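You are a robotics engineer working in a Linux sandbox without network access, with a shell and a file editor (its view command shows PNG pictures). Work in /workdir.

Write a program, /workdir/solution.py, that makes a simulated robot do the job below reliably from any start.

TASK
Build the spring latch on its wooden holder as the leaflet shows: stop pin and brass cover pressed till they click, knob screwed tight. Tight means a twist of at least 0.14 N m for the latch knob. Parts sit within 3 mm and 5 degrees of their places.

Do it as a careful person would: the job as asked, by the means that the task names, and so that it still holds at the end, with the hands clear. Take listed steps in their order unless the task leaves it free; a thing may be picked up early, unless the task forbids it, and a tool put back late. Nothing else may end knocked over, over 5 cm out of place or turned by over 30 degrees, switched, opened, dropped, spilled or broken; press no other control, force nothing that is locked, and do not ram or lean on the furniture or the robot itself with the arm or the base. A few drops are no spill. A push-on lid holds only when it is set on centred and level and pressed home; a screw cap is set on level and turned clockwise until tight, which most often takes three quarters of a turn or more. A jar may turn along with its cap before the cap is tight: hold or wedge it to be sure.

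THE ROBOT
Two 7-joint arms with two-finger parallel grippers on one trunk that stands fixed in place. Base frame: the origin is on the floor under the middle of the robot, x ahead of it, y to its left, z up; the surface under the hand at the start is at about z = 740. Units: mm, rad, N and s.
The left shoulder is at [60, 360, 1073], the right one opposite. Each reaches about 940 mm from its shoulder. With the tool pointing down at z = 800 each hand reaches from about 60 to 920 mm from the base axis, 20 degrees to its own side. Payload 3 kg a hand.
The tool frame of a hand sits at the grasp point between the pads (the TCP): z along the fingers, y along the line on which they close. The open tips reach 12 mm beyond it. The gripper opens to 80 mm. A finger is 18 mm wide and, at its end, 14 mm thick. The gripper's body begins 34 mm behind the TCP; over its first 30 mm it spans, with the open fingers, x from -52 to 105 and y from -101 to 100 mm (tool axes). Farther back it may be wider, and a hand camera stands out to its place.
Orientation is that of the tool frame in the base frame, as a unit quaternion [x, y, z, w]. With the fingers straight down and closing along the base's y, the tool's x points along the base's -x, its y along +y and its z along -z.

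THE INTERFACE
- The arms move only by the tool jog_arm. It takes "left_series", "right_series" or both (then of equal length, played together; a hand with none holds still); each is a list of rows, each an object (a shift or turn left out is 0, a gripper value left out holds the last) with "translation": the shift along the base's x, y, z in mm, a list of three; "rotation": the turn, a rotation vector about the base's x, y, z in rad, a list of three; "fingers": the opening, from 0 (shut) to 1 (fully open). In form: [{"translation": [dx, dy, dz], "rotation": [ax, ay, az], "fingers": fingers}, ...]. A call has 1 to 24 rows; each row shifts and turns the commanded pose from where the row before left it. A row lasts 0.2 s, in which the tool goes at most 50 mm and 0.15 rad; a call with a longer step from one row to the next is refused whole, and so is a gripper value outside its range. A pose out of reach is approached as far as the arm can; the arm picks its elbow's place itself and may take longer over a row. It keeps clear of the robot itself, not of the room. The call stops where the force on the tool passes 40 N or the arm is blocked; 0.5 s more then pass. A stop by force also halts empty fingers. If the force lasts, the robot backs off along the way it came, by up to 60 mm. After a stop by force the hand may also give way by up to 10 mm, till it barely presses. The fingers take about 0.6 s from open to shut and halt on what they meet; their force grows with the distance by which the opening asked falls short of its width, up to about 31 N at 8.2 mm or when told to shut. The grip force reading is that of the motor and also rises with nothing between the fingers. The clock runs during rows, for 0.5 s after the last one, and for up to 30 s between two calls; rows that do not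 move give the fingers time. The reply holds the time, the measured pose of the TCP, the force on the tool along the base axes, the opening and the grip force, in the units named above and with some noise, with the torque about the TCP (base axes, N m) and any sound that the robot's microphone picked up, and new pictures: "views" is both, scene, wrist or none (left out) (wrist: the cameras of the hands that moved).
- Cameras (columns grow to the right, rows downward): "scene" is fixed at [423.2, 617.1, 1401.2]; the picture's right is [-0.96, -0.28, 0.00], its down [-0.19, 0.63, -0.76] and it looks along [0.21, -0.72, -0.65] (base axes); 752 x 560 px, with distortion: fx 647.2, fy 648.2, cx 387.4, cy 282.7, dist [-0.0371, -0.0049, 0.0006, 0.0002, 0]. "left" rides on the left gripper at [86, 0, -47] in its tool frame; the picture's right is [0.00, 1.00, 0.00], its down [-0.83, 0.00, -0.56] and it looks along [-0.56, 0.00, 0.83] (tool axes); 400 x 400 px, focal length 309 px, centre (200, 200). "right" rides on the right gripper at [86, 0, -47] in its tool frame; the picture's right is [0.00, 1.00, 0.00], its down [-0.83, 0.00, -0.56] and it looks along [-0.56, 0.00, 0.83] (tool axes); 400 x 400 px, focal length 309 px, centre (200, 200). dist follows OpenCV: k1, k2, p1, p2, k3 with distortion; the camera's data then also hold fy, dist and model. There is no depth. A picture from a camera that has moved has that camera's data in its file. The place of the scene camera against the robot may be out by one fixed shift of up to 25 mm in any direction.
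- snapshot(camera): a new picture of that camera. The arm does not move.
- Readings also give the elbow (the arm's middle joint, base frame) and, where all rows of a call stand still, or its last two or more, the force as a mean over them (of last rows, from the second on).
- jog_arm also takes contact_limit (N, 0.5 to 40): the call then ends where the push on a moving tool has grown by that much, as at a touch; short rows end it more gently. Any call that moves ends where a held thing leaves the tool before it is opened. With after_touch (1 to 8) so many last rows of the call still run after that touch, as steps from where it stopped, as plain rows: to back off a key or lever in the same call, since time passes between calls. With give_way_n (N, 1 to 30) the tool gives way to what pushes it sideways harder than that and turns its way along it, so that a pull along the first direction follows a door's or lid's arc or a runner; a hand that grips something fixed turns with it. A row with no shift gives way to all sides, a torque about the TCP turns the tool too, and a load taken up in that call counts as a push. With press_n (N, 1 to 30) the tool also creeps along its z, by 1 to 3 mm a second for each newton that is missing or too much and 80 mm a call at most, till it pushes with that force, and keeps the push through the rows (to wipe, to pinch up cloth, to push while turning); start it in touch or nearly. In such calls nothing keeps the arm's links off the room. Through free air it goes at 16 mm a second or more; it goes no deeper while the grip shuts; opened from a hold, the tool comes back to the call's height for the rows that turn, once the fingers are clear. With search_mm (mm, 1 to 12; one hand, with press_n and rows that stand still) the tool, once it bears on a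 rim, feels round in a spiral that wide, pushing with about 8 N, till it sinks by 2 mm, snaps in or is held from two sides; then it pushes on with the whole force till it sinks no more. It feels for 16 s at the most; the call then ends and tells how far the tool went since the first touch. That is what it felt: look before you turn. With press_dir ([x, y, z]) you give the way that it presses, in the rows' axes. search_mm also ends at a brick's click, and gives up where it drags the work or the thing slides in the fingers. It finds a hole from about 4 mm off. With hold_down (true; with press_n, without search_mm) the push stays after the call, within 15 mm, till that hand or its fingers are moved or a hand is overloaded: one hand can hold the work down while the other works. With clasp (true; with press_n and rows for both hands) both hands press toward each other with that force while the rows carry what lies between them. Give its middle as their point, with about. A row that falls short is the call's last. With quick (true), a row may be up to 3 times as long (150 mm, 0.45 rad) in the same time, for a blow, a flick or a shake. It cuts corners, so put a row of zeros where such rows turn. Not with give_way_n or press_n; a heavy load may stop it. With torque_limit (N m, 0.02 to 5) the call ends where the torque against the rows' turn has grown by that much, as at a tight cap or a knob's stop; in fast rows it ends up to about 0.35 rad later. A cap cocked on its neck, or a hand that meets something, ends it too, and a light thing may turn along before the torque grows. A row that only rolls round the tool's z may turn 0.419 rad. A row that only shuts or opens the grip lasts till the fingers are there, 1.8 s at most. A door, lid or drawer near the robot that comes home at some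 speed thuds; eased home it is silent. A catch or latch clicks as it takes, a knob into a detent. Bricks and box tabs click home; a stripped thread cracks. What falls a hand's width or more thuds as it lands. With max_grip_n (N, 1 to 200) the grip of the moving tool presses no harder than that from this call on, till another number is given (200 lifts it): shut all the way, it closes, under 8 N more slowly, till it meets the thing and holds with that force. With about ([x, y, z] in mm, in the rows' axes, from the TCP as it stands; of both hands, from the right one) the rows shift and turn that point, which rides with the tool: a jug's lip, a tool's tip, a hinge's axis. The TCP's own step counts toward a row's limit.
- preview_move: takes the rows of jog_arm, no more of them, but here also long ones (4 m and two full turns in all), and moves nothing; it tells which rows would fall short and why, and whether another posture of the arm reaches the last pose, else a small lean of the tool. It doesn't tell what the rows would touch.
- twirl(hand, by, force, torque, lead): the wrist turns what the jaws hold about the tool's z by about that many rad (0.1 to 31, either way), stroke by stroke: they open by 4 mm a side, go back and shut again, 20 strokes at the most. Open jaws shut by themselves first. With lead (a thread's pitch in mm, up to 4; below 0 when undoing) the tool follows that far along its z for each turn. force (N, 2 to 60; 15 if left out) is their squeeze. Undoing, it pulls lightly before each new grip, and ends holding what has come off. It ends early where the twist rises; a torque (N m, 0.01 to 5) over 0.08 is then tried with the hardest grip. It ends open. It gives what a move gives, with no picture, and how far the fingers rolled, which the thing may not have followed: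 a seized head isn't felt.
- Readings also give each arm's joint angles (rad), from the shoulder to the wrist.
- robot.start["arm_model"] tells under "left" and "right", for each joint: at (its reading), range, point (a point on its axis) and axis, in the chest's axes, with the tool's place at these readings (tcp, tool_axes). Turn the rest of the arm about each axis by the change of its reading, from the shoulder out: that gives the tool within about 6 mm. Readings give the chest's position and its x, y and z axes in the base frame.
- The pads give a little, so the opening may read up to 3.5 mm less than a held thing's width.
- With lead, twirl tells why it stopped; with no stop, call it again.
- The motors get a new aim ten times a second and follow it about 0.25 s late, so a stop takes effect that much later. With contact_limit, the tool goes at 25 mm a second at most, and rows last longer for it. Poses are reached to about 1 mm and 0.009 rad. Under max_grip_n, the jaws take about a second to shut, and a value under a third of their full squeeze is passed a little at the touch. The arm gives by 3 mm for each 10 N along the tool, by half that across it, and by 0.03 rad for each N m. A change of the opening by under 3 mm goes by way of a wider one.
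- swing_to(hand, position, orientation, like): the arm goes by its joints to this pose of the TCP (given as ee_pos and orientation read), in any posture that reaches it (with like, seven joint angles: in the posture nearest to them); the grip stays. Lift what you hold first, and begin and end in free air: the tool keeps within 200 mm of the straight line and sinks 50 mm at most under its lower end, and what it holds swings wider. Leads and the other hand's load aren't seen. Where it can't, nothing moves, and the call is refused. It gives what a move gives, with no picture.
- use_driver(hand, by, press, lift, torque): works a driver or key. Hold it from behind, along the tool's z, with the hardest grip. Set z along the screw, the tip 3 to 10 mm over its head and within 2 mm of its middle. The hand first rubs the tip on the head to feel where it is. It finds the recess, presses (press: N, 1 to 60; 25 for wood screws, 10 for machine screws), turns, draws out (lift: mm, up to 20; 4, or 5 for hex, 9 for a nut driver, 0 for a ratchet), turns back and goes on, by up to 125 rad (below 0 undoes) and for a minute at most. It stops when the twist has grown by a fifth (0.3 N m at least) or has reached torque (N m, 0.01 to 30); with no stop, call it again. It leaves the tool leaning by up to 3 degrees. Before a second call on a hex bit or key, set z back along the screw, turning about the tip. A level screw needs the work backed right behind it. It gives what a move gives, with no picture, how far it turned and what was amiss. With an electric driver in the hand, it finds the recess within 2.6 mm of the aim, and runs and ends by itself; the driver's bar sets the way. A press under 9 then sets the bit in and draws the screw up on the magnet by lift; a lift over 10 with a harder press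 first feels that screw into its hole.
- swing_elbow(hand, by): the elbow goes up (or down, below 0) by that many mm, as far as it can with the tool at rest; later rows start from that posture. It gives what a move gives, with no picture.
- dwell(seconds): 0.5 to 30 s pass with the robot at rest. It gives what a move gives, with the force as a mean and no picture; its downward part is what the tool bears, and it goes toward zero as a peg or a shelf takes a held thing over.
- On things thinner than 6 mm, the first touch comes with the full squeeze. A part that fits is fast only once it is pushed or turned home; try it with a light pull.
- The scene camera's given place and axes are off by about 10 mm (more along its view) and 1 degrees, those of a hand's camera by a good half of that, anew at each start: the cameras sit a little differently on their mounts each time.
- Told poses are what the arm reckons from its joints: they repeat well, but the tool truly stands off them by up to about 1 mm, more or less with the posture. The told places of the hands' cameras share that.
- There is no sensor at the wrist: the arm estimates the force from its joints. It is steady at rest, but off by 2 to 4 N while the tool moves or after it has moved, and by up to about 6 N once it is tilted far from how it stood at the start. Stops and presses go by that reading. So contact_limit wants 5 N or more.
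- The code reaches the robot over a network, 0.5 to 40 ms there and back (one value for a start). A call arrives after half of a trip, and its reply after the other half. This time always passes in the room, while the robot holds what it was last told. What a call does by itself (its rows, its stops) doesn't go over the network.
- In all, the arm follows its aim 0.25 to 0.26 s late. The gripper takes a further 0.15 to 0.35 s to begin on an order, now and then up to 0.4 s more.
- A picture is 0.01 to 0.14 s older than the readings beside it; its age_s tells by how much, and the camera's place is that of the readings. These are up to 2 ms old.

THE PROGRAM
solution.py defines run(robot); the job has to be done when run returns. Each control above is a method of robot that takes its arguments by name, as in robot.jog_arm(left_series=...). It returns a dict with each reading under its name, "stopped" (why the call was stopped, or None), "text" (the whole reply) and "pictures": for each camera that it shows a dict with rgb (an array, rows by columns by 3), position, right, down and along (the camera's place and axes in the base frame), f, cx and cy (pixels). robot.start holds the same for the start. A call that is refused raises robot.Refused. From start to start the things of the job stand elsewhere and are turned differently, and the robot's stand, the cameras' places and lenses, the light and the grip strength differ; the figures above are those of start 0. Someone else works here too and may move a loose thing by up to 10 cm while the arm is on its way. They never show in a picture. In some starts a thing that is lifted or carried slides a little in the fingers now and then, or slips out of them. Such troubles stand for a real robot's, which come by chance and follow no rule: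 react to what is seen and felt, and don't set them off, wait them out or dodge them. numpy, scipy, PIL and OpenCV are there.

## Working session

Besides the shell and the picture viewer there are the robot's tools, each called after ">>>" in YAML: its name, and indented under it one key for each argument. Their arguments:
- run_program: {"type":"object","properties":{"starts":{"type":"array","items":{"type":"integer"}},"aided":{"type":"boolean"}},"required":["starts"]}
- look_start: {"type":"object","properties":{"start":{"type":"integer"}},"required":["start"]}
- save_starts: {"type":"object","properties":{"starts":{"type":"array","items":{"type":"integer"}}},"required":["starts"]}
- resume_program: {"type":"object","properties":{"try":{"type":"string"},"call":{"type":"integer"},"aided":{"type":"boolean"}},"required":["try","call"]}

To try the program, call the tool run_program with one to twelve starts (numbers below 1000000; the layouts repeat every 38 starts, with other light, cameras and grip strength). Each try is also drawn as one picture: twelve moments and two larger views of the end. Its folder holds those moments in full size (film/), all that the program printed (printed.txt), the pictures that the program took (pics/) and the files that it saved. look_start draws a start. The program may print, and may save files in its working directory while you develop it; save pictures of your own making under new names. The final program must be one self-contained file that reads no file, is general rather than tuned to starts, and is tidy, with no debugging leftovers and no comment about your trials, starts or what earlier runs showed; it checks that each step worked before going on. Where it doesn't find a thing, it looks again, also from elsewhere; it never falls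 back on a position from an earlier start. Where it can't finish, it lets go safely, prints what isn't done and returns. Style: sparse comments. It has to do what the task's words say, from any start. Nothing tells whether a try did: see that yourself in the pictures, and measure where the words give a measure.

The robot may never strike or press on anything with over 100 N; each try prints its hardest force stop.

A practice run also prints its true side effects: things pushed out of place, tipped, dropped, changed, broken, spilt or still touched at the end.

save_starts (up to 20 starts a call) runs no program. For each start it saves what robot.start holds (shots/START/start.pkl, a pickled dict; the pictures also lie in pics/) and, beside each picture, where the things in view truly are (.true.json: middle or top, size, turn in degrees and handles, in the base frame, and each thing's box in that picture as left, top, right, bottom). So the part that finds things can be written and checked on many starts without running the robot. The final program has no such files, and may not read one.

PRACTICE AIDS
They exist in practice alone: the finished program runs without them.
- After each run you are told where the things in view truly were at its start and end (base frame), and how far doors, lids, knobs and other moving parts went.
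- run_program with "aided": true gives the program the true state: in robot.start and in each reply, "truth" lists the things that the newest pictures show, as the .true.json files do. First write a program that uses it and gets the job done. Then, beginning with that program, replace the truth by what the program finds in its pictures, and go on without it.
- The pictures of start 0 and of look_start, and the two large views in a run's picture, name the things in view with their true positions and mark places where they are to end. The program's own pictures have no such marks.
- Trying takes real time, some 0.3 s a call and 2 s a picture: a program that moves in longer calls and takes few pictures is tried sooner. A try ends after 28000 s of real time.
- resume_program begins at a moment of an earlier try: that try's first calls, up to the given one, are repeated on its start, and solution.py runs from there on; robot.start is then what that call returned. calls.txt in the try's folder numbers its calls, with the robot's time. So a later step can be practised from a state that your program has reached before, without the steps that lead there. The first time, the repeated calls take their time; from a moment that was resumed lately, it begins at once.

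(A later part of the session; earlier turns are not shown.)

```bash
cd /workdir; cat dev/sum.py; python dev/sum.py 053; grep -h "== step\|REFUSED\|preview" runs/053_start163/log.txt runs/053_start166/log.txt | cut -c1-170; grep -c swing runs/053_start155/calls.txt; grep -h "swing" runs/053_start155/log.txt | head -5 | cut -c1-330
```

```text
# usage: sum.py RUN [start] : anomalies only
import sys,glob,re
for d in sorted(glob.glob(f'/workdir/runs/{sys.argv[1]}_start'+(sys.argv[2] if len(sys.argv)>2 else '*')),key=lambda d:int(d.split('start')[1])):
    try: L=open(d+'/log.txt').read().split('\n')
    except OSError: print(d,'no log'); continue
    out=[];step=''
    for l in L:
        m=re.match(r'== step (\d+) at call (\d+)',l)
        if m: step=f's{m[1]}@{m[2]}'; continue
        t=None
        if 'VERIFY' in l:
            v=[float(x) for x in re.search(r'\[(.*)\]',l)[1].split()]; s=float(l.split('sup')[1].split()[0])
            if max(map(abs,v[:3]))>1.6 or max(map(abs,v[3:]))>3.5 or s<0.6: t=l
        elif 'load moved' in l:
            v=[float(x) for x in re.search(r'\[(.*)\]',l)[1].split()]
            if max(map(abs,v[:3]))>1.2 or max(map(abs,v[3:]))>3.5: t=l
        elif re.search(r'SETBACK|REFUSED|PRINT|Error|Stuck|shift|doubt|take .* False|== end|NOTE|\'heard\': \'(?!snap\')|passed|blocked',l): t=l
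        elif 'search' in l: t='search '+l.split()[0]
        if t: out.append(step+' '+re.sub(r'\s+',' ',t.strip())[:150]); step=''
    print('##',d.split('/')[-1],' | '.join(out))
## 053_start155 s0@0 NOTE unwind right [-0.1 -0.5 -0.3 2.7 -0.2 0.9 -0.2] [-0.1 -0.5 -0.3 2.7 -0.2 0.9 -0.3] [ 400.8 -500.2 1000.4] |  NOTE unwind left [-0.7 -0.5 0.4 2.7 0.2 0.9 -0.5] [-0.1 -0.5 -0.3 2.7 -0.2 0.9 -0.3] [399.5 499.9 999. ] | s1@21 NOTE unwind right [ 0.1 -0.5 -0.5 2.7 -0.3 0.9 -0.1] [-0.1 -0.5 -0.3 2.7 -0.2 0.9 -0.3] [ 400.1 -499.5 999.2] | s2@49 NOTE unwind left [-0. -0.5 -0.4 2.7 -0.2 0.9 -0.2] [-0.1 -0.5 -0.3 2.7 -0.2 0.9 -0.3] [ 400.7 500.1 1000.1] | s3@73 NOTE unwind right [-0.2 -0.5 -0.2 2.7 -0.1 0.9 -0.3] [-0.1 -0.5 -0.2 2.7 -0.2 0.9 -0.3] [ 399. -500. 1000.2] |  v29 load moved [-0.2 -0. 1.4 0. 0.1 -0.1] rate 0.62 | s5@137 NOTE unwind left [-0. -0.5 -0.4 2.7 -0.2 0.9 -0.2] [-0.1 -0.5 -0.3 2.7 -0.2 0.9 -0.3] [ 399.8 499.9 1000.7] | s6@170 NOTE unwind right [-0.3 -0.5 -0.1 2.7 -0.1 0.9 -0.3] [-0.1 -0.5 -0.3 2.7 -0.2 0.9 -0.3] [ 399.1 -500.1 999.4] |  v49 load moved [ 3.2 0. 1.4 -0. -15.4 -0. ] rate 0.86 |  v50 load moved [-2.8 -0.1 1.5 -0. 15.8 -0. ] rate 0.79 |  search #210 | s7@216 NOTE unwind right [-0.2 -0.5 -0.2 2.7 -0.1 0.9 -0.3] [-0.1 -0.5 -0.3 2.7 -0.2 0.9 -0.3] [ 400.2 -500.1 1001. ] | s8@244 NOTE unwind left [-2.3 1.1 2. 2.6 -1. 1.3 0.4] [-0.1 -0.5 -0.3 2.7 -0.2 0.9 -0.3] [ 399.8 499.4 1000.4] |  NOTE unwind right [-0.1 -0.5 -0.3 2.7 -0.2 0.9 -0.2] [-0.1 -0.5 -0.3 2.7 -0.2 0.9 -0.3] [ 399.6 -500.1 999.2] |  == end call 300 clock 596.2 cpu 56
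## 053_start163 s0@0 NOTE unwind right [ 0. -0.5 -0.5 2.7 -0.3 0.9 -0.2] [-0.1 -0.5 -0.3 2.7 -0.2 0.9 -0.3] [ 399.8 -500.2 1000. ] |  NOTE unwind left [-0.3 -0.5 -0.1 2.7 -0.1 0.9 -0.3] [-0.1 -0.5 -0.3 2.7 -0.2 0.9 -0.3] [ 399.5 500.5 1000.4] | s1@21 NOTE unwind right [-0.3 -0.5 -0. 2.7 -0. 0.9 -0.4] [-0.2 -0.5 -0.2 2.7 -0.1 0.9 -0.3] [ 399.5 -500.1 998.8] | s2@44 shift guide False [651.5 50.9 753.1] |  NOTE tug guide True [-54.1 -45.1 0.2] |  search #98 | s3@101 search #125 | s5@159 NOTE unwind left [ 0.1 -0.5 -0.5 2.7 -0.3 0.9 -0.2] [-0.1 -0.5 -0.3 2.7 -0.2 0.9 -0.3] [399.6 501.7 999.3] |  shift cover True [549.8 13.8 754. ] |  NOTE unwind right [-0.1 -0.5 -0.3 2.7 -0.2 0.9 -0.3] [-0.1 -0.5 -0.3 2.7 -0.2 0.9 -0.3] [ 399.4 -500.4 999.7] |  SETBACK #204 the bar slipped out of the fingers | s5@206 shift bar True [549.8 183.8 746. ] |  NOTE unwind left [-0.3 -0.5 -0.1 2.7 -0.1 0.9 -0.3] [-0.1 -0.5 -0.3 2.7 -0.2 0.9 -0.3] [400.6 501. 999.2] | s6@264 shift stop pin True [569.8 93.8 750. ] |  NOTE unwind right [ 0. -0.5 -0.4 2.7 -0.3 0.9 -0.2] [-0.1 -0.5 -0.3 2.7 -0.2 0.9 -0.3] [ 400.1 -498.7 999.4] |  v84 load moved [ 2.6 -0.1 8. -0.1 -4. -0. ] rate 0.98 |  v85 load moved [-1.3 -0. 1. 0.2 5.4 -0. ] rate 0.85 | s7@337 NOTE unwind right [-0.2 -0.5 -0.1 2.7 -0.1 0.9 -0.3] [-0.1 -0.5 -0.2 2.7 -0.1 0.9 -0.3] [ 400.4 -498.4 999.6] | s8@366 NOTE unwind left [-0.1 -0.5 -0.3 2.7 -0.2 0.9 -0.3] [-0.1 -0.5 -0.3 2.7 -0.2 0.9 -0.3] [399. 500.1 999.9] |  == end call 422 clock 824.1 cpu 123
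## 053_start166 s0@0 NOTE unwind right [ 0. -0.5 -0.4 2.7 -0.2 0.9 -0.2] [-0.1 -0.5 -0.3 2.7 -0.2 0.9 -0.3] [ 400.3 -500. 1000. ] |  NOTE unwind left [-0.5 -0.5 0.1 2.7 0.1 0.9 -0.5] [-0.1 -0.5 -0.3 2.7 -0.2 0.9 -0.3] [399.2 500.3 999.9] | s1@21 NOTE unwind right [ 0.1 -0.5 -0.5 2.7 -0.3 0.9 -0.2] [-0.1 -0.5 -0.3 2.7 -0.2 0.9 -0.3] [ 400.6 -499.3 999.7] |  SETBACK #38 the plate slipped out of the fingers | s4@121 SETBACK #134 the fingers met something over the spring | s4@136 shift spring True [599.2 184.2 751. ] | s5@194 NOTE unwind left [-0.2 -0.5 -0.2 2.7 -0.1 0.9 -0.3] [-0.1 -0.5 -0.2 2.7 -0.1 0.9 -0.3] [399.9 499.5 999.9] | s6@230 NOTE unwind right [-0.3 -0.5 -0.1 2.7 -0. 0.9 -0.4] [-0.1 -0.5 -0.3 2.7 -0.2 0.9 -0.3] [ 400.7 -499.9 1000.6] | s7@275 NOTE unwind right [-0.2 -0.5 -0.2 2.7 -0.1 0.9 -0.3] [-0.1 -0.5 -0.2 2.7 -0.1 0.9 -0.3] [ 400. -499.5 1000.8] | s8@302 NOTE unwind left [-0.4 -0.5 -0. 2.7 -0. 0.9 -0.4] [-0.1 -0.5 -0.3 2.7 -0.2 0.9 -0.3] [ 400.2 499. 1000.7] |  NOTE unwind right [-0.1 -0.5 -0.3 2.7 -0.2 0.9 -0.2] [-0.1 -0.5 -0.3 2.7 -0.2 0.9 -0.3] [ 398.9 -499.7 999.2] |  == end call 375 clock 721.6 cpu 90
== step 0 at call 0 clock 0.0 [-0.2 -0.6  0. ] [0.5 0.4 0.1]
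== step 1 at call 21 clock 55.3 [-0.1 -0.5 -0.3] [0.4 1.1 0.4]
== step 2 at call 44 clock 119.1 [0.1 0.9 0.4] [-0.2 -0.5 -0.2]
== step 3 at call 101 clock 235.6 [0.1 0.8 0.3] [-0.2 -0.5 -0.2]
== step 4 at call 128 clock 267.1 [0.2 0.9 0.3] [-0.2 -0.5 -0.2]
== step 5 at call 159 clock 304.0 [0.1 0.8 0.3] [-0.2 -0.5 -0.2]
== step 5 at call 206 clock 379.7 [ 0.2  0.2 -0.2] [-0.1 -0.5 -0.3]
== step 6 at call 264 clock 464.0 [-0.1 -0.5 -0.3] [ 0.6  0.9 -0.1]
== step 7 at call 337 clock 572.7 [-0.   0.8  0.4] [0.3 0.9 0.2]
== step 8 at call 366 clock 610.9 [0.1 0.9 0.4] [-0.1 -0.5 -0.2]
== step 0 at call 0 clock 0.0 [ 0.2 -0.3  0.1] [0.4 0.  0.1]
== step 1 at call 21 clock 56.9 [-0.1 -0.5 -0.3] [ 0.6  1.2 -0.1]
== step 1 at call 40 clock 113.2 [0.3 1.  0.1] [-0.1 -0.5 -0.3]
== step 2 at call 73 clock 168.8 [0.4 1.1 0. ] [-0.1 -0.5 -0.3]
== step 3 at call 100 clock 200.2 [0.3 1.  0.1] [-0.1 -0.5 -0.3]
== step 4 at call 121 clock 227.0 [0.5 1.1 0.1] [-0.1 -0.5 -0.3]
== step 4 at call 136 clock 259.3 [0.1 0.9 0.4] [-0.1 -0.5 -0.3]
== step 5 at call 194 clock 346.0 [0.3 1.  0.1] [-0.1 -0.5 -0.3]
== step 6 at call 230 clock 394.4 [-0.1 -0.5 -0.2] [0.3 1.1 0.3]
== step 7 at call 275 clock 457.2 [0.1 1.  0.4] [0.2 1.  0.2]
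== step 8 at call 302 clock 493.4 [0.2 1.1 0.3] [-0.1 -0.5 -0.2]
10
      #6 swing r {'positi': [400.6, -500.1, 1000.6], 'orient': [0.0, 1.0, 0.001, 0.0], 'like': [0, -0.5, 0, 2.7, 0, 0.9, 0]} [ 481.6 -254.8  261.1] F [ 0.8  0.6 -1.1] w 80.0   
      #14 swing l {'positi': [399.3, 499.9, 999.0], 'orient': [-0.003, 1.0, 0.001, -0.002], 'like': [0, -0.5, 0, 2.7, 0, 0.9, 0]} [-518.8 -253.   261.1] F [-0.5  0.8  0.6] w 80.0   
      #23 swing r {'positi': [400.3, -499.5, 999.1], 'orient': [-0.001, 1.0, -0.001, 0.001], 'like': [0, -0.5, 0, 2.7, 0, 0.9, 0]} [ 478.9 -254.9  259.2] F [-0.2  1.1 -1.2] w 80.0   
      #51 swing l {'positi': [400.3, 500.0, 1000.1], 'orient': [-0.001, 1.0, -0.001, -0.002], 'like': [0, -0.5, 0, 2.7, 0, 0.9, 0]} [-520.1 -253.   258.6] F [ 0.7  1.6 -0.8] w 34.2   
      #75 swing r {'positi': [398.8, -500.2, 1000.3], 'orient': [0.001, 1.0, -0.002, -0.002], 'like': [0, -0.5, 0, 2.7, 0, 0.9, 0]} [ 479.5 -256.4  260.4] F [-0.7  2.2 -0.4] w 31.3   
```

View /workdir/runs/053_start163/film.png

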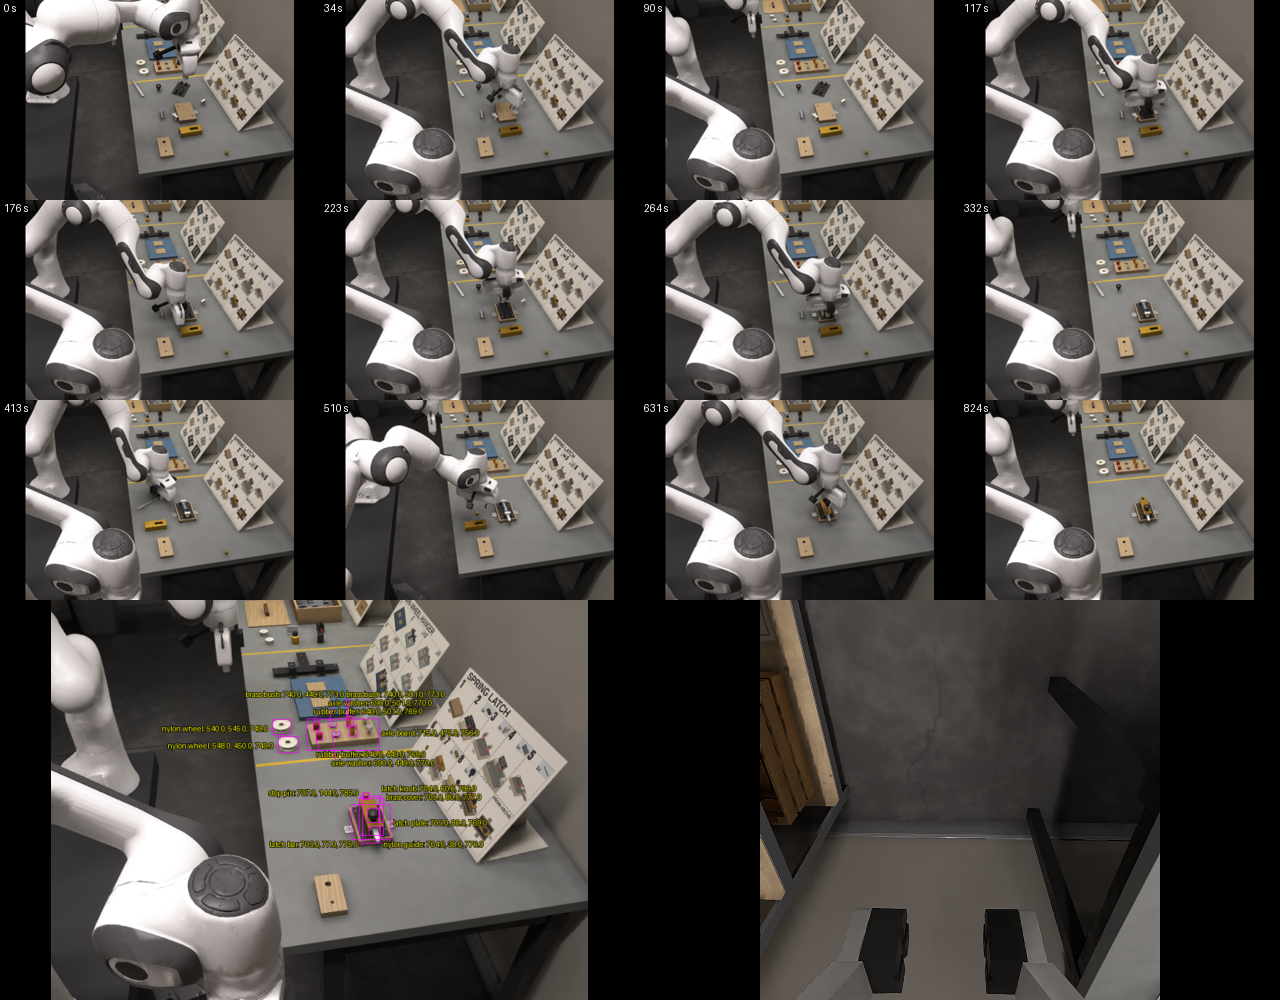

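```bash
cd /workdir && sed -i "s/        t=None/        t=None\n        if 'NOTE unwind' in l and abs(float(l.split('[')[1].split()[0]))<0.9: continue/" dev/sum.py && python dev/sum.py 053 155 | cut -c1-500
```

```text
## 053_start155 s3@73 v29 load moved [-0.2 -0. 1.4 0. 0.1 -0.1] rate 0.62 | s6@170 v49 load moved [ 3.2 0. 1.4 -0. -15.4 -0. ] rate 0.86 |  v50 load moved [-2.8 -0.1 1.5 -0. 15.8 -0. ] rate 0.79 |  search #210 | s8@244 NOTE unwind left [-2.3 1.1 2. 2.6 -1. 1.3 0.4] [-0.1 -0.5 -0.3 2.7 -0.2 0.9 -0.3] [ 399.8 499.4 1000.4] |  == end call 300 clock 596.2 cpu 56
```

>>> run_program:
  starts: [206,207,208,209,210,211,212,213,214,215,216,221]

```text
start 206: the program ran to its end; ended at 711 s after 380 calls; force stops 0; side effects: none; picture: runs/054_start206/film.png
truly, at the start (base frame, mm): latch plate middle [676.0, 284.0, 749.0], turned -12.0 degrees; nylon guide middle [569.0, 166.0, 753.0], turned 103.0 degrees; nylon guide middle [577.0, -60.0, 753.0], turned -30.0 degrees; coil spring middle [497.0, 151.0, 751.0], turned -79.0 degrees; latch bar middle [513.0, -20.0, 746.0], turned -91.0 degrees; brass cover middle [653.0, -82.0, 754.0], turned 104.0 degrees; latch knob middle [636.0, 174.0, 760.0], turned -90.0 degrees; stop pin middle [657.0, 105.0, 750.0], turned -173.0 degrees; knob board middle [570.0, -165.0, 749.0], turned -90.0 degrees; nylon wheel middle [548.0, 400.0, 749.0], turned -90.0 degrees; rubber buffer middle [640.0, 399.0, 769.0], turned -90.0 degrees; rubber buffer middle [640.0, 451.0, 769.0], turned -90.0 degrees; nylon wheel middle [540.0, 495.0, 749.0], turned -90.0 degrees; axle washer middle [690.0, 399.0, 770.0], turned -90.0 degrees; axle washer middle [690.0, 451.0, 770.0], turned -90.0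 degrees; brass bush middle [740.0, 399.0, 773.0], turned -90.0 degrees
truly, at the end (base frame, mm): latch plate middle [705.0, 30.0, 769.0], turned -91.0 degrees; nylon guide middle [704.0, -12.0, 776.0], turned 89.0 degrees; coil spring middle [705.0, 40.0, 776.0], turned -91.0 degrees; latch bar middle [705.0, 26.0, 775.0], turned -91.0 degrees; brass cover middle [705.0, 30.0, 777.0], turned -91.0 degrees; latch knob middle [705.0, 9.0, 796.0], turned 122.0 degrees; stop pin middle [706.0, 94.0, 785.0], turned 138.0 degrees; nylon wheel middle [540.0, 495.0, 749.0], turned -90.0 degrees; nylon wheel middle [548.0, 400.0, 749.0], turned -90.0 degrees; rubber buffer middle [640.0, 451.0, 769.0], turned -90.0 degrees; rubber buffer middle [640.0, 399.0, 769.0], turned -90.0 degrees; axle washer middle [690.0, 451.0, 770.0], turned -90.0 degrees; axle washer middle [690.0, 399.0, 770.0], turned -90.0 degrees; axle board middle [715.0, 425.0, 756.0], turned -90.0 degrees; brass bush middle [740.0, 451.0, 773.0], turned -90.0 degrees; brass bush middle [740.0, 399.0, 773.0], turned -90.0 degrees

start 207: the program ran to its end; ended at 639 s after 328 calls; force stops 0; side effects: none; picture: runs/054_start207/film.png
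truly, at the start (base frame, mm): latch plate middle [512.0, 127.0, 749.0], turned -62.0 degrees; nylon guide middle [578.0, -6.0, 753.0], turned 92.0 degrees; nylon guide middle [753.0, 157.0, 753.0], turned -32.0 degrees; coil spring middle [477.0, 19.0, 751.0], turned 9.0 degrees; latch bar middle [407.0, -137.0, 746.0], turned 88.0 degrees; brass cover middle [630.0, -285.0, 754.0], turned -146.0 degrees; latch knob middle [498.0, -152.0, 760.0], turned -120.0 degrees; stop pin middle [535.0, -74.0, 750.0], turned 165.0 degrees; rubber buffer middle [590.0, 249.0, 769.0], turned -90.0 degrees; rubber buffer middle [590.0, 301.0, 769.0], turned -90.0 degrees; axle washer middle [640.0, 249.0, 770.0], turned -90.0 degrees; axle washer middle [640.0, 301.0, 770.0], turned -90.0 degrees; brass bush middle [690.0, 249.0, 773.0], turned -90.0 degrees; brass bush middle [690.0, 301.0, 773.0], turned -90.0 degrees; knob board middle [520.0, -315.0, 749.0], turned -90.0 degrees; axle board middle [665.0, 275.0, 756.0], turned -90.0 degrees
truly, at the end (base frame, mm): latch plate middle [655.0, -120.0, 769.0], turned -91.0 degrees; nylon guide middle [656.0, -78.0, 776.0], turned 89.0 degrees; coil spring middle [655.0, -109.0, 776.0], turned 89.0 degrees; latch bar middle [655.0, -125.0, 775.0], turned -92.0 degrees; brass cover middle [655.0, -120.0, 777.0], turned -91.0 degrees; stop pin middle [657.0, -57.0, 785.0], turned 134.0 degrees; nylon wheel middle [490.0, 345.0, 749.0], turned -90.0 degrees; knob board middle [520.0, -315.0, 749.0], turned -90.0 degrees; rubber buffer middle [590.0, 301.0, 769.0], turned -90.0 degrees; nylon wheel middle [498.0, 250.0, 749.0], turned -90.0 degrees; axle washer middle [640.0, 301.0, 770.0], turned -90.0 degrees; rubber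 buffer middle [590.0, 249.0, 769.0], turned -90.0 degrees; axle washer middle [640.0, 249.0, 770.0], turned -90.0 degrees; brass bush middle [690.0, 301.0, 773.0], turned -90.0 degrees; axle board middle [665.0, 275.0, 756.0], turned -90.0 degrees; brass bush middle [690.0, 249.0, 773.0], turned -90.0 degrees

start 208: the program ran to its end; ended at 783 s after 406 calls; force stops 0; side effects: none; picture: runs/054_start208/film.png
truly, at the start (base frame, mm): latch plate middle [688.0, 130.0, 749.0], turned 151.0 degrees; nylon guide middle [559.0, 114.0, 753.0], turned -134.0 degrees; nylon guide middle [768.0, -34.0, 753.0], turned -45.0 degrees; coil spring middle [653.0, 26.0, 751.0], turned 25.0 degrees; latch bar middle [499.0, -63.0, 746.0], turned 121.0 degrees; brass cover middle [753.0, -202.0, 754.0], turned 18.0 degrees; latch knob middle [542.0, -170.0, 760.0], turned 105.0 degrees; stop pin middle [542.0, -73.0, 747.0], turned 66.0 degrees; rubber buffer middle [590.0, 299.0, 769.0], turned -90.0 degrees; axle washer middle [640.0, 299.0, 770.0], turned -90.0 degrees; knob board middle [520.0, -265.0, 749.0], turned -90.0 degrees; brass bush middle [690.0, 299.0, 773.0], turned -90.0 degrees; rubber buffer middle [590.0, 351.0, 769.0], turned -90.0 degrees; axle washer middle [640.0, 351.0, 770.0], turned -90.0 degrees; brass bush middle [690.0, 351.0, 773.0], turned -90.0 degrees; nylon wheel middle [498.0, 300.0, 749.0], turned -90.0 degrees
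truly, at the end (base frame, mm): latch plate middle [655.0, -70.0, 769.0], turned -91.0 degrees; nylon guide middle [655.0, -28.0, 776.0], turned -91.0 degrees; nylon guide middle [654.0, -112.0, 776.0], turned -91.0 degrees; coil spring middle [655.0, -60.0, 776.0], turned 89.0 degrees; latch bar middle [654.0, -75.0, 775.0], turned -91.0 degrees; brass cover middle [655.0, -70.0, 777.0], turned -91.0 degrees; latch knob middle [654.0, -92.0, 796.0], turned -49.0 degrees; stop pin middle [655.0, -7.0, 786.0], turned 70.0 degrees; nylon wheel middle [490.0, 395.0, 749.0], turned -90.0 degrees; rubber buffer middle [590.0, 351.0, 769.0], turned -90.0 degrees; nylon wheel middle [498.0, 300.0, 749.0], turned -90.0 degrees; rubber buffer middle [590.0, 299.0, 769.0], turned -90.0 degrees; knob board middle [520.0, -264.0, 749.0], turned -90.0 degrees; axle washer middle [640.0, 351.0, 770.0], turned -90.0 degrees; axle washer middle [640.0, 299.0, 770.0], turned -90.0 degrees; brass bush middle [690.0, 351.0, 773.0], turned -90.0 degrees

start 209: the program ran to its end; ended at 809 s after 427 calls; force stops 0; side effects: none; picture: runs/054_start209/film.png
truly, at the start (base frame, mm): latch plate middle [666.0, 56.0, 749.0], turned -22.0 degrees; nylon guide middle [456.0, -49.0, 753.0], turned -61.0 degrees; nylon guide middle [547.0, 12.0, 753.0], turned 137.0 degrees; coil spring middle [569.0, 231.0, 751.0], turned -21.0 degrees; latch bar middle [525.0, -354.0, 746.0], turned 2.0 degrees; brass cover middle [588.0, -171.0, 754.0], turned -89.0 degrees; latch knob middle [695.0, -145.0, 760.0], turned -97.0 degrees; stop pin middle [411.0, 21.0, 750.0], turned -172.0 degrees; knob board middle [520.0, -265.0, 749.0], turned -90.0 degrees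; rubber buffer middle [590.0, 299.0, 769.0], turned -90.0 degrees; nylon wheel middle [498.0, 300.0, 749.0], turned -90.0 degrees; axle washer middle [640.0, 299.0, 770.0], turned -90.0 degrees; rubber buffer middle [590.0, 351.0, 769.0], turned -90.0 degrees; brass bush middle [690.0, 299.0, 773.0], turned -90.0 degrees; axle washer middle [640.0, 351.0, 770.0], turned -90.0 degrees; axle board middle [665.0, 325.0, 756.0], turned -90.0 degrees
truly, at the end (base frame, mm): latch plate middle [655.0, -70.0, 769.0], turned -91.0 degrees; nylon guide middle [656.0, -28.0, 776.0], turned -91.0 degrees; coil spring middle [655.0, -59.0, 776.0], turned -91.0 degrees; latch bar middle [655.0, -75.0, 775.0], turned -92.0 degrees; brass cover middle [655.0, -70.0, 777.0], turned -91.0 degrees; latch knob middle [654.0, -92.0, 796.0], turned 115.0 degrees; stop pin middle [657.0, -7.0, 785.0], turned 159.0 degrees; nylon wheel middle [490.0, 395.0, 749.0], turned -90.0 degrees; rubber buffer middle [590.0, 351.0, 769.0], turned -90.0 degrees; nylon wheel middle [498.0, 300.0, 749.0], turned -90.0 degrees; rubber buffer middle [590.0, 299.0, 769.0], turned -90.0 degrees; knob board middle [520.0, -265.0, 749.0], turned -90.0 degrees; axle washer middle [640.0, 351.0, 770.0], turned -90.0 degrees; axle washer middle [640.0, 299.0, 770.0], turned -90.0 degrees; brass bush middle [690.0, 351.0, 773.0], turned -90.0 degrees; axle board middle [665.0, 325.0, 756.0], turned -90.0 degrees

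start 210: the program ran to its end; ended at 1238 s after 676 calls; force stops 4, the hardest at 40 N; side effects: none; picture: runs/054_start210/film.png
truly, at the start (base frame, mm): latch plate middle [707.0, 64.0, 749.0], turned -163.0 degrees; nylon guide middle [548.0, 111.0, 753.0], turned -22.0 degrees; nylon guide middle [609.0, 6.0, 753.0], turned 126.0 degrees; coil spring middle [483.0, 160.0, 751.0], turned 16.0 degrees; latch bar middle [508.0, -12.0, 746.0], turned 76.0 degrees; brass cover middle [694.0, -255.0, 754.0], turned -62.0 degrees; latch knob middle [506.0, -133.0, 760.0], turned -96.0 degrees; stop pin middle [726.0, -155.0, 750.0], turned 83.0 degrees; rubber buffer middle [590.0, 249.0, 769.0], turned -90.0 degrees; axle washer middle [640.0, 249.0, 770.0], turned -90.0 degrees; rubber buffer middle [590.0, 301.0, 769.0], turned -90.0 degrees; brass bush middle [690.0, 249.0, 773.0], turned -90.0 degrees; axle washer middle [640.0, 301.0, 770.0], turned -90.0 degrees; brass bush middle [690.0, 301.0, 773.0], turned -90.0 degrees; axle board middle [665.0, 275.0, 756.0], turned -90.0 degrees; nylon wheel middle [498.0, 250.0, 749.0], turned -90.0 degrees
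truly, at the end (base frame, mm): latch plate middle [655.0, -120.0, 769.0], turned -91.0 degrees; nylon guide middle [656.0, -78.0, 776.0], turned -91.0 degrees; nylon guide middle [654.0, -162.0, 776.0], turned 89.0 degrees; coil spring middle [655.0, -111.0, 776.0], turned 89.0 degrees; latch bar middle [655.0, -125.0, 775.0], turned -92.0 degrees; brass cover middle [655.0, -120.0, 777.0], turned -91.0 degrees; latch knob middle [654.0, -142.0, 796.0], turned 118.0 degrees; stop pin middle [657.0, -57.0, 785.0], turned 130.0 degrees; nylon wheel middle [490.0, 345.0, 749.0], turned -90.0 degrees; knob board middle [520.0, -315.0, 749.0], turned -90.0 degrees; rubber buffer middle [590.0, 301.0, 769.0], turned -90.0 degrees; nylon wheel middle [498.0, 250.0, 749.0], turned -90.0 degrees; hanger frame middle [615.0, 739.0, 766.0], turned 180.0 degrees; axle washer middle [640.0, 301.0, 770.0], turned -90.0 degrees; rubber buffer middle [590.0, 249.0, 769.0], turned -90.0 degrees; frame rest middle [615.0, 746.0, 746.0], turned -180.0 degrees

start 211: the program ran to its end; ended at 926 s after 469 calls; force stops 0; side effects: none; picture: runs/054_start211/film.png
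truly, at the start (base frame, mm): latch plate middle [830.0, -40.0, 749.0], turned 118.0 degrees; nylon guide middle [702.0, 29.0, 753.0], turned 76.0 degrees; nylon guide middle [589.0, -106.0, 753.0], turned -160.0 degrees; coil spring middle [809.0, -221.0, 751.0], turned 4.0 degrees; latch bar middle [708.0, -265.0, 746.0], turned 112.0 degrees; brass cover middle [800.0, -314.0, 754.0], turned 91.0 degrees; latch knob middle [588.0, -178.0, 760.0], turned 126.0 degrees; stop pin middle [843.0, -154.0, 747.0], turned 53.0 degrees; knob board middle [620.0, -315.0, 749.0], turned -90.0 degrees; nylon wheel middle [598.0, 250.0, 749.0], turned -90.0 degrees; rubber buffer middle [690.0, 249.0, 769.0], turned -90.0 degrees; nylon wheel middle [590.0, 345.0, 749.0], turned -90.0 degrees; rubber buffer middle [690.0, 301.0, 769.0], turned -90.0 degrees; axle washer middle [740.0, 249.0, 770.0], turned -90.0 degrees; axle washer middle [740.0, 301.0, 770.0], turned -90.0 degrees; brass bush middle [790.0, 249.0, 773.0], turned -90.0 degrees
truly, at the end (base frame, mm): latch plate middle [755.0, -120.0, 769.0], turned -91.0 degrees; nylon guide middle [756.0, -78.0, 776.0], turned 89.0 degrees; nylon guide middle [754.0, -162.0, 776.0], turned -91.0 degrees; coil spring middle [755.0, -110.0, 776.0], turned 90.0 degrees; latch bar middle [755.0, -125.0, 775.0], turned -92.0 degrees; brass cover middle [755.0, -120.0, 777.0], turned -91.0 degrees; latch knob middle [754.0, -142.0, 796.0], turned -17.0 degrees; stop pin middle [757.0, -57.0, 786.0], turned -142.0 degrees; nylon wheel middle [590.0, 345.0, 749.0], turned -90.0 degrees; knob board middle [620.0, -315.0, 749.0], turned -90.0 degrees; nylon wheel middle [598.0, 250.0, 749.0], turned -90.0 degrees; rubber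 buffer middle [690.0, 301.0, 769.0], turned -90.0 degrees; hanger frame middle [715.0, 739.0, 766.0], turned 180.0 degrees; rubber buffer middle [690.0, 249.0, 769.0], turned -90.0 degrees

start 212: the program ran to its end; ended at 585 s after 295 calls; force stops 0; side effects: none; picture: runs/054_start212/film.png
truly, at the start (base frame, mm): latch plate middle [752.0, 135.0, 749.0], turned -177.0 degrees; nylon guide middle [495.0, 133.0, 753.0], turned -27.0 degrees; nylon guide middle [721.0, 269.0, 753.0], turned 4.0 degrees; coil spring middle [664.0, 245.0, 751.0], turned -107.0 degrees; latch bar middle [559.0, -68.0, 746.0], turned -141.0 degrees; brass cover middle [491.0, -232.0, 754.0], turned -100.0 degrees; latch knob middle [612.0, 222.0, 760.0], turned -168.0 degrees; stop pin middle [582.0, 91.0, 750.0], turned -135.0 degrees; nylon wheel middle [548.0, 350.0, 749.0], turned -90.0 degrees; knob board middle [570.0, -215.0, 749.0], turned -90.0 degrees; rubber buffer middle [640.0, 349.0, 769.0], turned -90.0 degrees; nylon wheel middle [540.0, 445.0, 749.0], turned -90.0 degrees; rubber buffer middle [640.0, 401.0, 769.0], turned -90.0 degrees; axle washer middle [690.0, 349.0, 770.0], turned -90.0 degrees; axle washer middle [690.0, 401.0, 770.0], turned -90.0 degrees; brass bush middle [740.0, 349.0, 773.0], turned -90.0 degrees
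truly, at the end (base frame, mm): latch plate middle [705.0, -20.0, 769.0], turned -91.0 degrees; nylon guide middle [705.0, 22.0, 776.0], turned -91.0 degrees; coil spring middle [705.0, -10.0, 776.0], turned -91.0 degrees; latch bar middle [704.0, -24.0, 775.0], turned -91.0 degrees; brass cover middle [705.0, -20.0, 777.0], turned -91.0 degrees; latch knob middle [704.0, -41.0, 796.0], turned 41.0 degrees; stop pin middle [705.0, 44.0, 785.0], turned 179.0 degrees; axle washer middle [690.0, 349.0, 770.0], turned -90.0 degrees; knob board middle [570.0, -215.0, 749.0], turned -90.0 degrees; axle board middle [715.0, 375.0, 756.0], turned -90.0 degrees; brass bush middle [740.0, 349.0, 773.0], turned -90.0 degrees

start 213: the program ran to its end; ended at 705 s after 368 calls; force stops 0; side effects: none; picture: runs/054_start213/film.png
truly, at the start (base frame, mm): latch plate middle [786.0, 163.0, 749.0], turned 111.0 degrees; nylon guide middle [572.0, 147.0, 753.0], turned 135.0 degrees; nylon guide middle [692.0, 112.0, 753.0], turned 95.0 degrees; coil spring middle [589.0, 253.0, 751.0], turned 153.0 degrees; latch bar middle [782.0, 339.0, 746.0], turned -176.0 degrees; brass cover middle [589.0, 68.0, 754.0], turned 37.0 degrees; latch knob middle [720.0, -147.0, 760.0], turned 170.0 degrees; stop pin middle [514.0, -220.0, 750.0], turned -140.0 degrees; knob board middle [570.0, -165.0, 749.0], turned -90.0 degrees; nylon wheel middle [548.0, 400.0, 749.0], turned -90.0 degrees; rubber buffer middle [640.0, 399.0, 769.0], turned -90.0 degrees; rubber buffer middle [640.0, 451.0, 769.0], turned -90.0 degrees; nylon wheel middle [540.0, 495.0, 749.0], turned -90.0 degrees; axle washer middle [690.0, 399.0, 770.0], turned -90.0 degrees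; axle washer middle [690.0, 451.0, 770.0], turned -90.0 degrees; brass bush middle [740.0, 399.0, 773.0], turned -90.0 degrees
truly, at the end (base frame, mm): latch plate middle [705.0, 30.0, 769.0], turned -91.0 degrees; nylon guide middle [704.0, -12.0, 776.0], turned 89.0 degrees; nylon guide middle [706.0, 72.0, 776.0], turned 89.0 degrees; coil spring middle [706.0, 40.0, 776.0], turned 90.0 degrees; latch bar middle [705.0, 25.0, 775.0], turned -92.0 degrees; brass cover middle [705.0, 30.0, 777.0], turned -91.0 degrees; latch knob middle [704.0, 8.0, 796.0], turned 28.0 degrees; stop pin middle [707.0, 93.0, 785.0], turned -132.0 degrees; nylon wheel middle [540.0, 495.0, 749.0], turned -90.0 degrees; nylon wheel middle [548.0, 400.0, 749.0], turned -90.0 degrees; rubber buffer middle [640.0, 451.0, 769.0], turned -90.0 degrees; rubber buffer middle [640.0, 399.0, 769.0], turned -90.0 degrees; axle washer middle [690.0, 451.0, 770.0], turned -90.0 degrees; axle washer middle [690.0, 399.0, 770.0], turned -90.0 degrees; axle board middle [715.0, 425.0, 756.0], turned -90.0 degrees; brass bush middle [740.0, 451.0, 773.0], turned -90.0 degrees

start 214: the program ran to its end; ended at 655 s after 343 calls; force stops 0; side effects: none; picture: runs/054_start214/film.png
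truly, at the start (base frame, mm): latch plate middle [731.0, 99.0, 749.0], turned -152.0 degrees; nylon guide middle [458.0, 151.0, 753.0], turned 116.0 degrees; nylon guide middle [484.0, -44.0, 753.0], turned -69.0 degrees; coil spring middle [589.0, 125.0, 751.0], turned 81.0 degrees; latch bar middle [572.0, -16.0, 746.0], turned 48.0 degrees; brass cover middle [740.0, -197.0, 754.0], turned 40.0 degrees; latch knob middle [542.0, -135.0, 760.0], turned 150.0 degrees; stop pin middle [415.0, -71.0, 750.0], turned -53.0 degrees; knob board middle [520.0, -265.0, 749.0], turned -90.0 degrees; rubber buffer middle [590.0, 299.0, 769.0], turned -90.0 degrees; axle washer middle [640.0, 299.0, 770.0], turned -90.0 degrees; brass bush middle [690.0, 299.0, 773.0], turned -90.0 degrees; rubber buffer middle [590.0, 351.0, 769.0], turned -90.0 degrees; axle bolt middle [740.0, 299.0, 765.0], turned -70.0 degrees; axle washer middle [640.0, 351.0, 770.0], turned -90.0 degrees; nylon wheel middle [498.0, 300.0, 749.0], turned -90.0 degrees
truly, at the end (base frame, mm): latch plate middle [655.0, -70.0, 769.0], turned -91.0 degrees; nylon guide middle [656.0, -28.0, 776.0], turned 89.0 degrees; coil spring middle [655.0, -61.0, 776.0], turned 89.0 degrees; latch bar middle [655.0, -75.0, 775.0], turned -92.0 degrees; brass cover middle [655.0, -70.0, 777.0], turned -91.0 degrees; latch knob middle [654.0, -92.0, 796.0], turned 6.0 degrees; stop pin middle [657.0, -7.0, 785.0], turned -72.0 degrees; nylon wheel middle [490.0, 395.0, 749.0], turned -90.0 degrees; rubber buffer middle [590.0, 351.0, 769.0], turned -90.0 degrees; nylon wheel middle [498.0, 300.0, 749.0], turned -90.0 degrees; rubber buffer middle [590.0, 299.0, 769.0], turned -90.0 degrees; knob board middle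 [520.0, -265.0, 749.0], turned -90.0 degrees; axle washer middle [640.0, 351.0, 770.0], turned -90.0 degrees; axle washer middle [640.0, 299.0, 770.0], turned -90.0 degrees; brass bush middle [690.0, 351.0, 773.0], turned -90.0 degrees; axle board middle [665.0, 325.0, 756.0], turned -90.0 degrees

start 215: the program ran to its end; ended at 733 s after 389 calls; force stops 0; side effects: none; picture: runs/054_start215/film.png
truly, at the start (base frame, mm): latch plate middle [755.0, 140.0, 749.0], turned -44.0 degrees; nylon guide middle [659.0, -21.0, 753.0], turned 18.0 degrees; nylon guide middle [795.0, 18.0, 753.0], turned 76.0 degrees; coil spring middle [649.0, -268.0, 751.0], turned -46.0 degrees; latch bar middle [544.0, 23.0, 746.0], turned 125.0 degrees; brass cover middle [816.0, -312.0, 754.0], turned 11.0 degrees; latch knob middle [546.0, -127.0, 751.0], turned 153.0 degrees; stop pin middle [676.0, -380.0, 750.0], turned 67.0 degrees; rubber buffer middle [640.0, 249.0, 769.0], turned -90.0 degrees; knob board middle [570.0, -315.0, 749.0], turned -90.0 degrees; axle washer middle [690.0, 249.0, 770.0], turned -90.0 degrees; rubber buffer middle [640.0, 301.0, 769.0], turned -90.0 degrees; nylon wheel middle [548.0, 250.0, 749.0], turned -90.0 degrees; brass bush middle [740.0, 249.0, 773.0], turned -90.0 degrees; axle washer middle [690.0, 301.0, 770.0], turned -90.0 degrees; brass bush middle [740.0, 301.0, 773.0], turned -90.0 degrees
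truly, at the end (base frame, mm): latch plate middle [705.0, -120.0, 769.0], turned -91.0 degrees; nylon guide middle [705.0, -78.0, 776.0], turned 89.0 degrees; nylon guide middle [704.0, -162.0, 776.0], turned 89.0 degrees; coil spring middle [705.0, -111.0, 776.0], turned 89.0 degrees; latch bar middle [704.0, -125.0, 775.0], turned -91.0 degrees; brass cover middle [705.0, -120.0, 777.0], turned -91.0 degrees; latch knob middle [704.0, -142.0, 796.0], turned 70.0 degrees; stop pin middle [705.0, -57.0, 785.0], turned 77.0 degrees; nylon wheel middle [540.0, 345.0, 749.0], turned -90.0 degrees; knob board middle [570.0, -316.0, 749.0], turned -90.0 degrees; nylon wheel middle [548.0, 250.0, 749.0], turned -90.0 degrees; rubber buffer middle [640.0, 301.0, 769.0], turned -90.0 degrees; hanger frame middle [665.0, 739.0, 766.0], turned 180.0 degrees; rubber buffer middle [640.0, 249.0, 769.0], turned -90.0 degrees; axle washer middle [690.0, 301.0, 770.0], turned -90.0 degrees; frame rest middle [665.0, 746.0, 746.0], turned -180.0 degrees

start 216: the program ran to its end; ended at 639 s after 327 calls; force stops 0; side effects: none; picture: runs/054_start216/film.png
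truly, at the start (base frame, mm): latch plate middle [727.0, 26.0, 749.0], turned 68.0 degrees; nylon guide middle [581.0, 100.0, 753.0], turned 32.0 degrees; nylon guide middle [727.0, -195.0, 753.0], turned 133.0 degrees; coil spring middle [621.0, -166.0, 751.0], turned 85.0 degrees; latch bar middle [505.0, -149.0, 746.0], turned -98.0 degrees; brass cover middle [802.0, -298.0, 754.0], turned 92.0 degrees; latch knob middle [733.0, -328.0, 760.0], turned 52.0 degrees; stop pin middle [677.0, -229.0, 750.0], turned 9.0 degrees; knob board middle [570.0, -315.0, 749.0], turned -90.0 degrees; nylon wheel middle [548.0, 250.0, 749.0], turned -90.0 degrees; rubber buffer middle [640.0, 249.0, 769.0], turned -90.0 degrees; axle washer middle [690.0, 249.0, 770.0], turned -90.0 degrees; brass bush middle [740.0, 249.0, 773.0], turned -90.0 degrees; axle washer middle [690.0, 301.0, 770.0], turned -90.0 degrees; axle board middle [715.0, 275.0, 756.0], turned -90.0 degrees; brass bush middle [740.0, 301.0, 773.0], turned -90.0 degrees
truly, at the end (base frame, mm): latch plate middle [705.0, -120.0, 769.0], turned -91.0 degrees; nylon guide middle [706.0, -78.0, 776.0], turned 89.0 degrees; coil spring middle [705.0, -110.0, 776.0], turned 90.0 degrees; latch bar middle [704.0, -126.0, 775.0], turned -91.0 degrees; brass cover middle [705.0, -120.0, 777.0], turned -91.0 degrees; latch knob middle [704.0, -143.0, 796.0], turned -67.0 degrees; stop pin middle [706.0, -58.0, 785.0], turned -56.0 degrees; knob board middle [570.0, -315.0, 749.0], turned -90.0 degrees

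start 221: the program ran to its end; ended at 867 s after 452 calls; force stops 0; side effects: none; picture: runs/054_start221/film.png
truly, at the start (base frame, mm): latch plate middle [754.0, 226.0, 749.0], turned 171.0 degrees; nylon guide middle [649.0, 239.0, 753.0], turned 46.0 degrees; nylon guide middle [660.0, -46.0, 753.0], turned 144.0 degrees; coil spring middle [581.0, 269.0, 751.0], turned -90.0 degrees; latch bar middle [530.0, 53.0, 746.0], turned 141.0 degrees; brass cover middle [778.0, -34.0, 754.0], turned -40.0 degrees; latch knob middle [657.0, 31.0, 760.0], turned -69.0 degrees; stop pin middle [768.0, 96.0, 750.0], turned 18.0 degrees; rubber buffer middle [640.0, 449.0, 769.0], turned -90.0 degrees; knob board middle [570.0, -115.0, 749.0], turned -90.0 degrees; axle washer middle [690.0, 449.0, 770.0], turned -90.0 degrees; nylon wheel middle [548.0, 450.0, 749.0], turned -90.0 degrees; brass bush middle [740.0, 449.0, 773.0], turned -90.0 degrees; rubber buffer middle [640.0, 501.0, 769.0], turned -90.0 degrees; axle washer middle [690.0, 501.0, 770.0], turned -90.0 degrees; axle board middle [715.0, 475.0, 756.0], turned -90.0 degrees
truly, at the end (base frame, mm): latch plate middle [705.0, 80.0, 769.0], turned -91.0 degrees; nylon guide middle [704.0, 38.0, 776.0], turned 89.0 degrees; coil spring middle [705.0, 90.0, 776.0], turned -91.0 degrees; latch bar middle [705.0, 76.0, 775.0], turned -92.0 degrees; brass cover middle [705.0, 80.0, 777.0], turned -91.0 degrees; latch knob middle [704.0, 59.0, 796.0], turned 160.0 degrees; stop pin middle [707.0, 143.0, 786.0], turned 86.0 degrees; nylon wheel middle [540.0, 545.0, 749.0], turned -90.0 degrees; nylon wheel middle [548.0, 450.0, 749.0], turned -90.0 degrees; rubber buffer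 middle [640.0, 501.0, 769.0], turned -90.0 degrees; rubber buffer middle [640.0, 449.0, 769.0], turned -90.0 degrees; axle washer middle [690.0, 501.0, 770.0], turned -90.0 degrees; axle washer middle [690.0, 449.0, 770.0], turned -90.0 degrees; axle board middle [715.0, 475.0, 756.0], turned -90.0 degrees; brass bush middle [740.0, 501.0, 773.0], turned -90.0 degrees; brass bush middle [740.0, 449.0, 773.0], turned -90.0 degrees
```

```bash
cd /workdir; python dev/sum.py 054 | cut -c1-1500; cat runs/054_start*/printed.txt | head
```

```text
## 054_start206 s2@50 doubt cover v20 |  search #76 | s4@117 SETBACK #132 the spring slipped out of the fingers | s5@176 shift cover True [561.7 124.9 754. ] | s8@313 == end call 380 clock 710.7 cpu 72
## 054_start207 s2@44 search #70 | s3@73 search #94 | s5@131 shift cover True [488.8 14.4 754. ] | s8@266 == end call 328 clock 638.8 cpu 53
## 054_start208 s6@166 shift stop pin False [ 545.5 -153.2 746.9] |  shift stop pin False [ 545.5 -153.2 746.9] |  doubt stop pin v53 |  shift knob True [ 520.2 -290.7 772.1] |  shift stop pin True [514.9 -15.3 746.9] |  shift stop pin True [ 520.3 -264.6 768. ] |  NOTE unwind left [-2.6 0.8 2.2 2.7 -0.7 1.1 0.2] [-0.1 -0.5 -0.3 2.7 -0.2 0.9 -0.3] [ 400.5 499.7 1001.3] | s8@346 == end call 406 clock 783.2 cpu 75
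## 054_start209 s1@20 take plate False moved [-0. 0. 0. -0.] rates [0.03] | s2@59 VERIFY v29 guide [-0.9 -0.2 1.7 0.2 -0.5 -0.1] sup 0.91 522 | s8@242 take knob False moved [0. 0. 0. 0.] rates [0.17] |  shift knob False [ 747.4 -138.5 759.9] |  NOTE tug knob True [-22.8 37.5 0.1] |  shift knob False [ 724.5 -100.4 759.9] |  NOTE tug knob True [ -3.5 -25.4 -0. ] |  shift knob True [514. -6. 759.] |  shift knob True [ 520.1 -291.6 772.1] |  NOTE unwind right [ 1.7 0.9 -2.1 2.7 0.8 1.1 -1. ] [-0.1 -0.5 -0.3 2.7 -0.2 0.9 -0.3] [ 399.8 -500. 999.9] |  == end call 427 clock 809.0 cpu 94
## 054_start210 s2@46 v23 load moved [ 0.7 0. 2.2 0.1 -0. -0.2] rate 0.71 |  search #72 |  VERIFY v25 guide [-1.1 0.3 1.7 0.2 -0.4 0. ] sup 0.82 510 | s3@75 VERIFY v31 guide [ 0.1 0.2 1.7 0.1 -0.2 -0.4] sup 0.86 498 | s4@103 take spring False moved [0. 0. 0. 0.] rates [0.02] | s5@149 shift cover True [617.6 64.9 754. ] |  v55 load moved [ 7.7 -0.2 -1.3 -0. -9.1 -0. ] rate 0.69 |  v59 load moved [-6.1 -0.4 -7.5 -0.1 16.2 0.3] rate 0.06 |  v60 load moved [ 5.9 0.4 -4.7 0. 15.8 -0.3] rate 0.36 |  v61 load moved [ 2.4 -1.1 -0.9 0.1 13.6 0.8] rate 0.23 |  v63 load moved [ 2.6 0.4 -6.4 -0.1 7.6 -0.3] rate 0.73 |  #256 jog_a r {} [209.8 -3. 42. ] F [-2.8 -0.8 -0.6] w 11.8 the force on the tool passed |  SETBACK #256 the right arm was stopped on its way |  #260 jog_a r {} [-182.2 -126.8 46.5] F [ 4.6 0.7 -5.7] w 11.8 the force on the tool passed |  SETBACK #260 the right arm was stopped on its way |  REFUSED swing_to it found no way there; nothing moved |  NOTE unwind right [-2.6 0.7 2.2 2.7 -0.7 1.1 0.1] [-2.6 0.7 2.2 2.7 -0.7 1.1 0.1] [ 400.8 -499.8 1000.1] |  #266 jog_a r {} [-184.2 -129.8 47.4] F [ 1.7 -0.1 -4.9] w 11.8 the force on the tool passed |  SETBACK #266 the right arm was stopped on its way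 |  REFUSED swing_to it found no way there; nothing moved |  NOTE unwind right [-2.6 0.8 2.2 2.7 -0.7 1.1 0.2] [-2.6 0.8 2.2 2.7 -0.7 1.1 0.2] [ 400. -498.3 1001. ] |  #271 jog_a r {} [-183.8 -129.6 46.4] F [ 1.6 0.2 -2.7] w 11.8 the force on the tool passed |  SETBACK #271 the right 
## 054_start211 s1@22 SETBACK #45 the plate slipped out of the fingers | s1@47 shift plate True [794.4 65.6 749.4] |  SETBACK #97 the plate slipped out of the fingers | s2@140 v43 load moved [-0.1 -0.1 1.5 -0. 0. 0.1] rate 0.54 | s4@193 VERIFY v57 spring [-1.8 0. 1.7 0.2 1.5 -0.2] sup 0.87 444 | s6@250 shift stop pin False [ 842.9 -153.6 746.9] |  NOTE tug stop pin True [-11.4 -22.1 -0.1] |  SETBACK #290 the stop pin slipped out of the fingers | s6@292 SETBACK #317 the stop pin slipped out of the fingers | s8@410 == end call 469 clock 925.6 cpu 86
## 054_start212 s2@50 VERIFY v25 guide [-0.2 0.2 2.2 0. -0.5 0. ] sup 0.79 563 | s3@73 search #95 | s8@232 == end call 295 clock 585.5 cpu 48
## 054_start213 s5@131 shift knob True [ 570.5 -190.8 772.1] |  take bar False moved [ 0.1 -0.1 -0. -0. ] rates [0.81, 0.17] |  shift bar True [782.1 338.4 746. ] |  shift bar True [607.8 212.5 746. ] | s8@308 == end call 368 clock 705.0 cpu 71
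## 054_start214 s2@48 search #67 | s4@92 SETBACK #116 the spring didn't meet the posts | s4@123 v42 load moved [-1.2 0. -0.5 0. -3.9 -0.2] rate 0.55 | s8@278 == end call 343 clock 655.2 cpu 58
## 054_start215 s1@21 shift plate True [705.8 62.6 749.4] | s3@99 search #120 | s6@183 shift stop pin True [555.8 2.6 750. ] | s8@285 shift knob True [ 571.2 -341.5 772.1] |  == end call 389 clock 732.7 cpu 67
## 054_start216 s2@45 search #69 | s4@94 v35 load moved [-1.5 0.2 0.8 -0. -1.1 0.3] rate 0.59 | s5@120 shift knob True [ 569.6 -341. 772.1] | s7@222 search #252 | s8@255 == end call 327 clock 638.9 cpu 66
## 054_start221 s1@20 shift knob True [ 570.1 -140.7 772.1] |  SETBACK #79 the plate slipped out of the fingers | s1@81 shift plate True [545. 154.8 749.4] |  SETBACK #133 the plate slipped out of the fingers | s1@136 shift plate True [545. 154.8 749.4] | s2@197 search #221 | s3@224 search #250 | s8@394 == end call 452 clock 866.8 cpu 112
```

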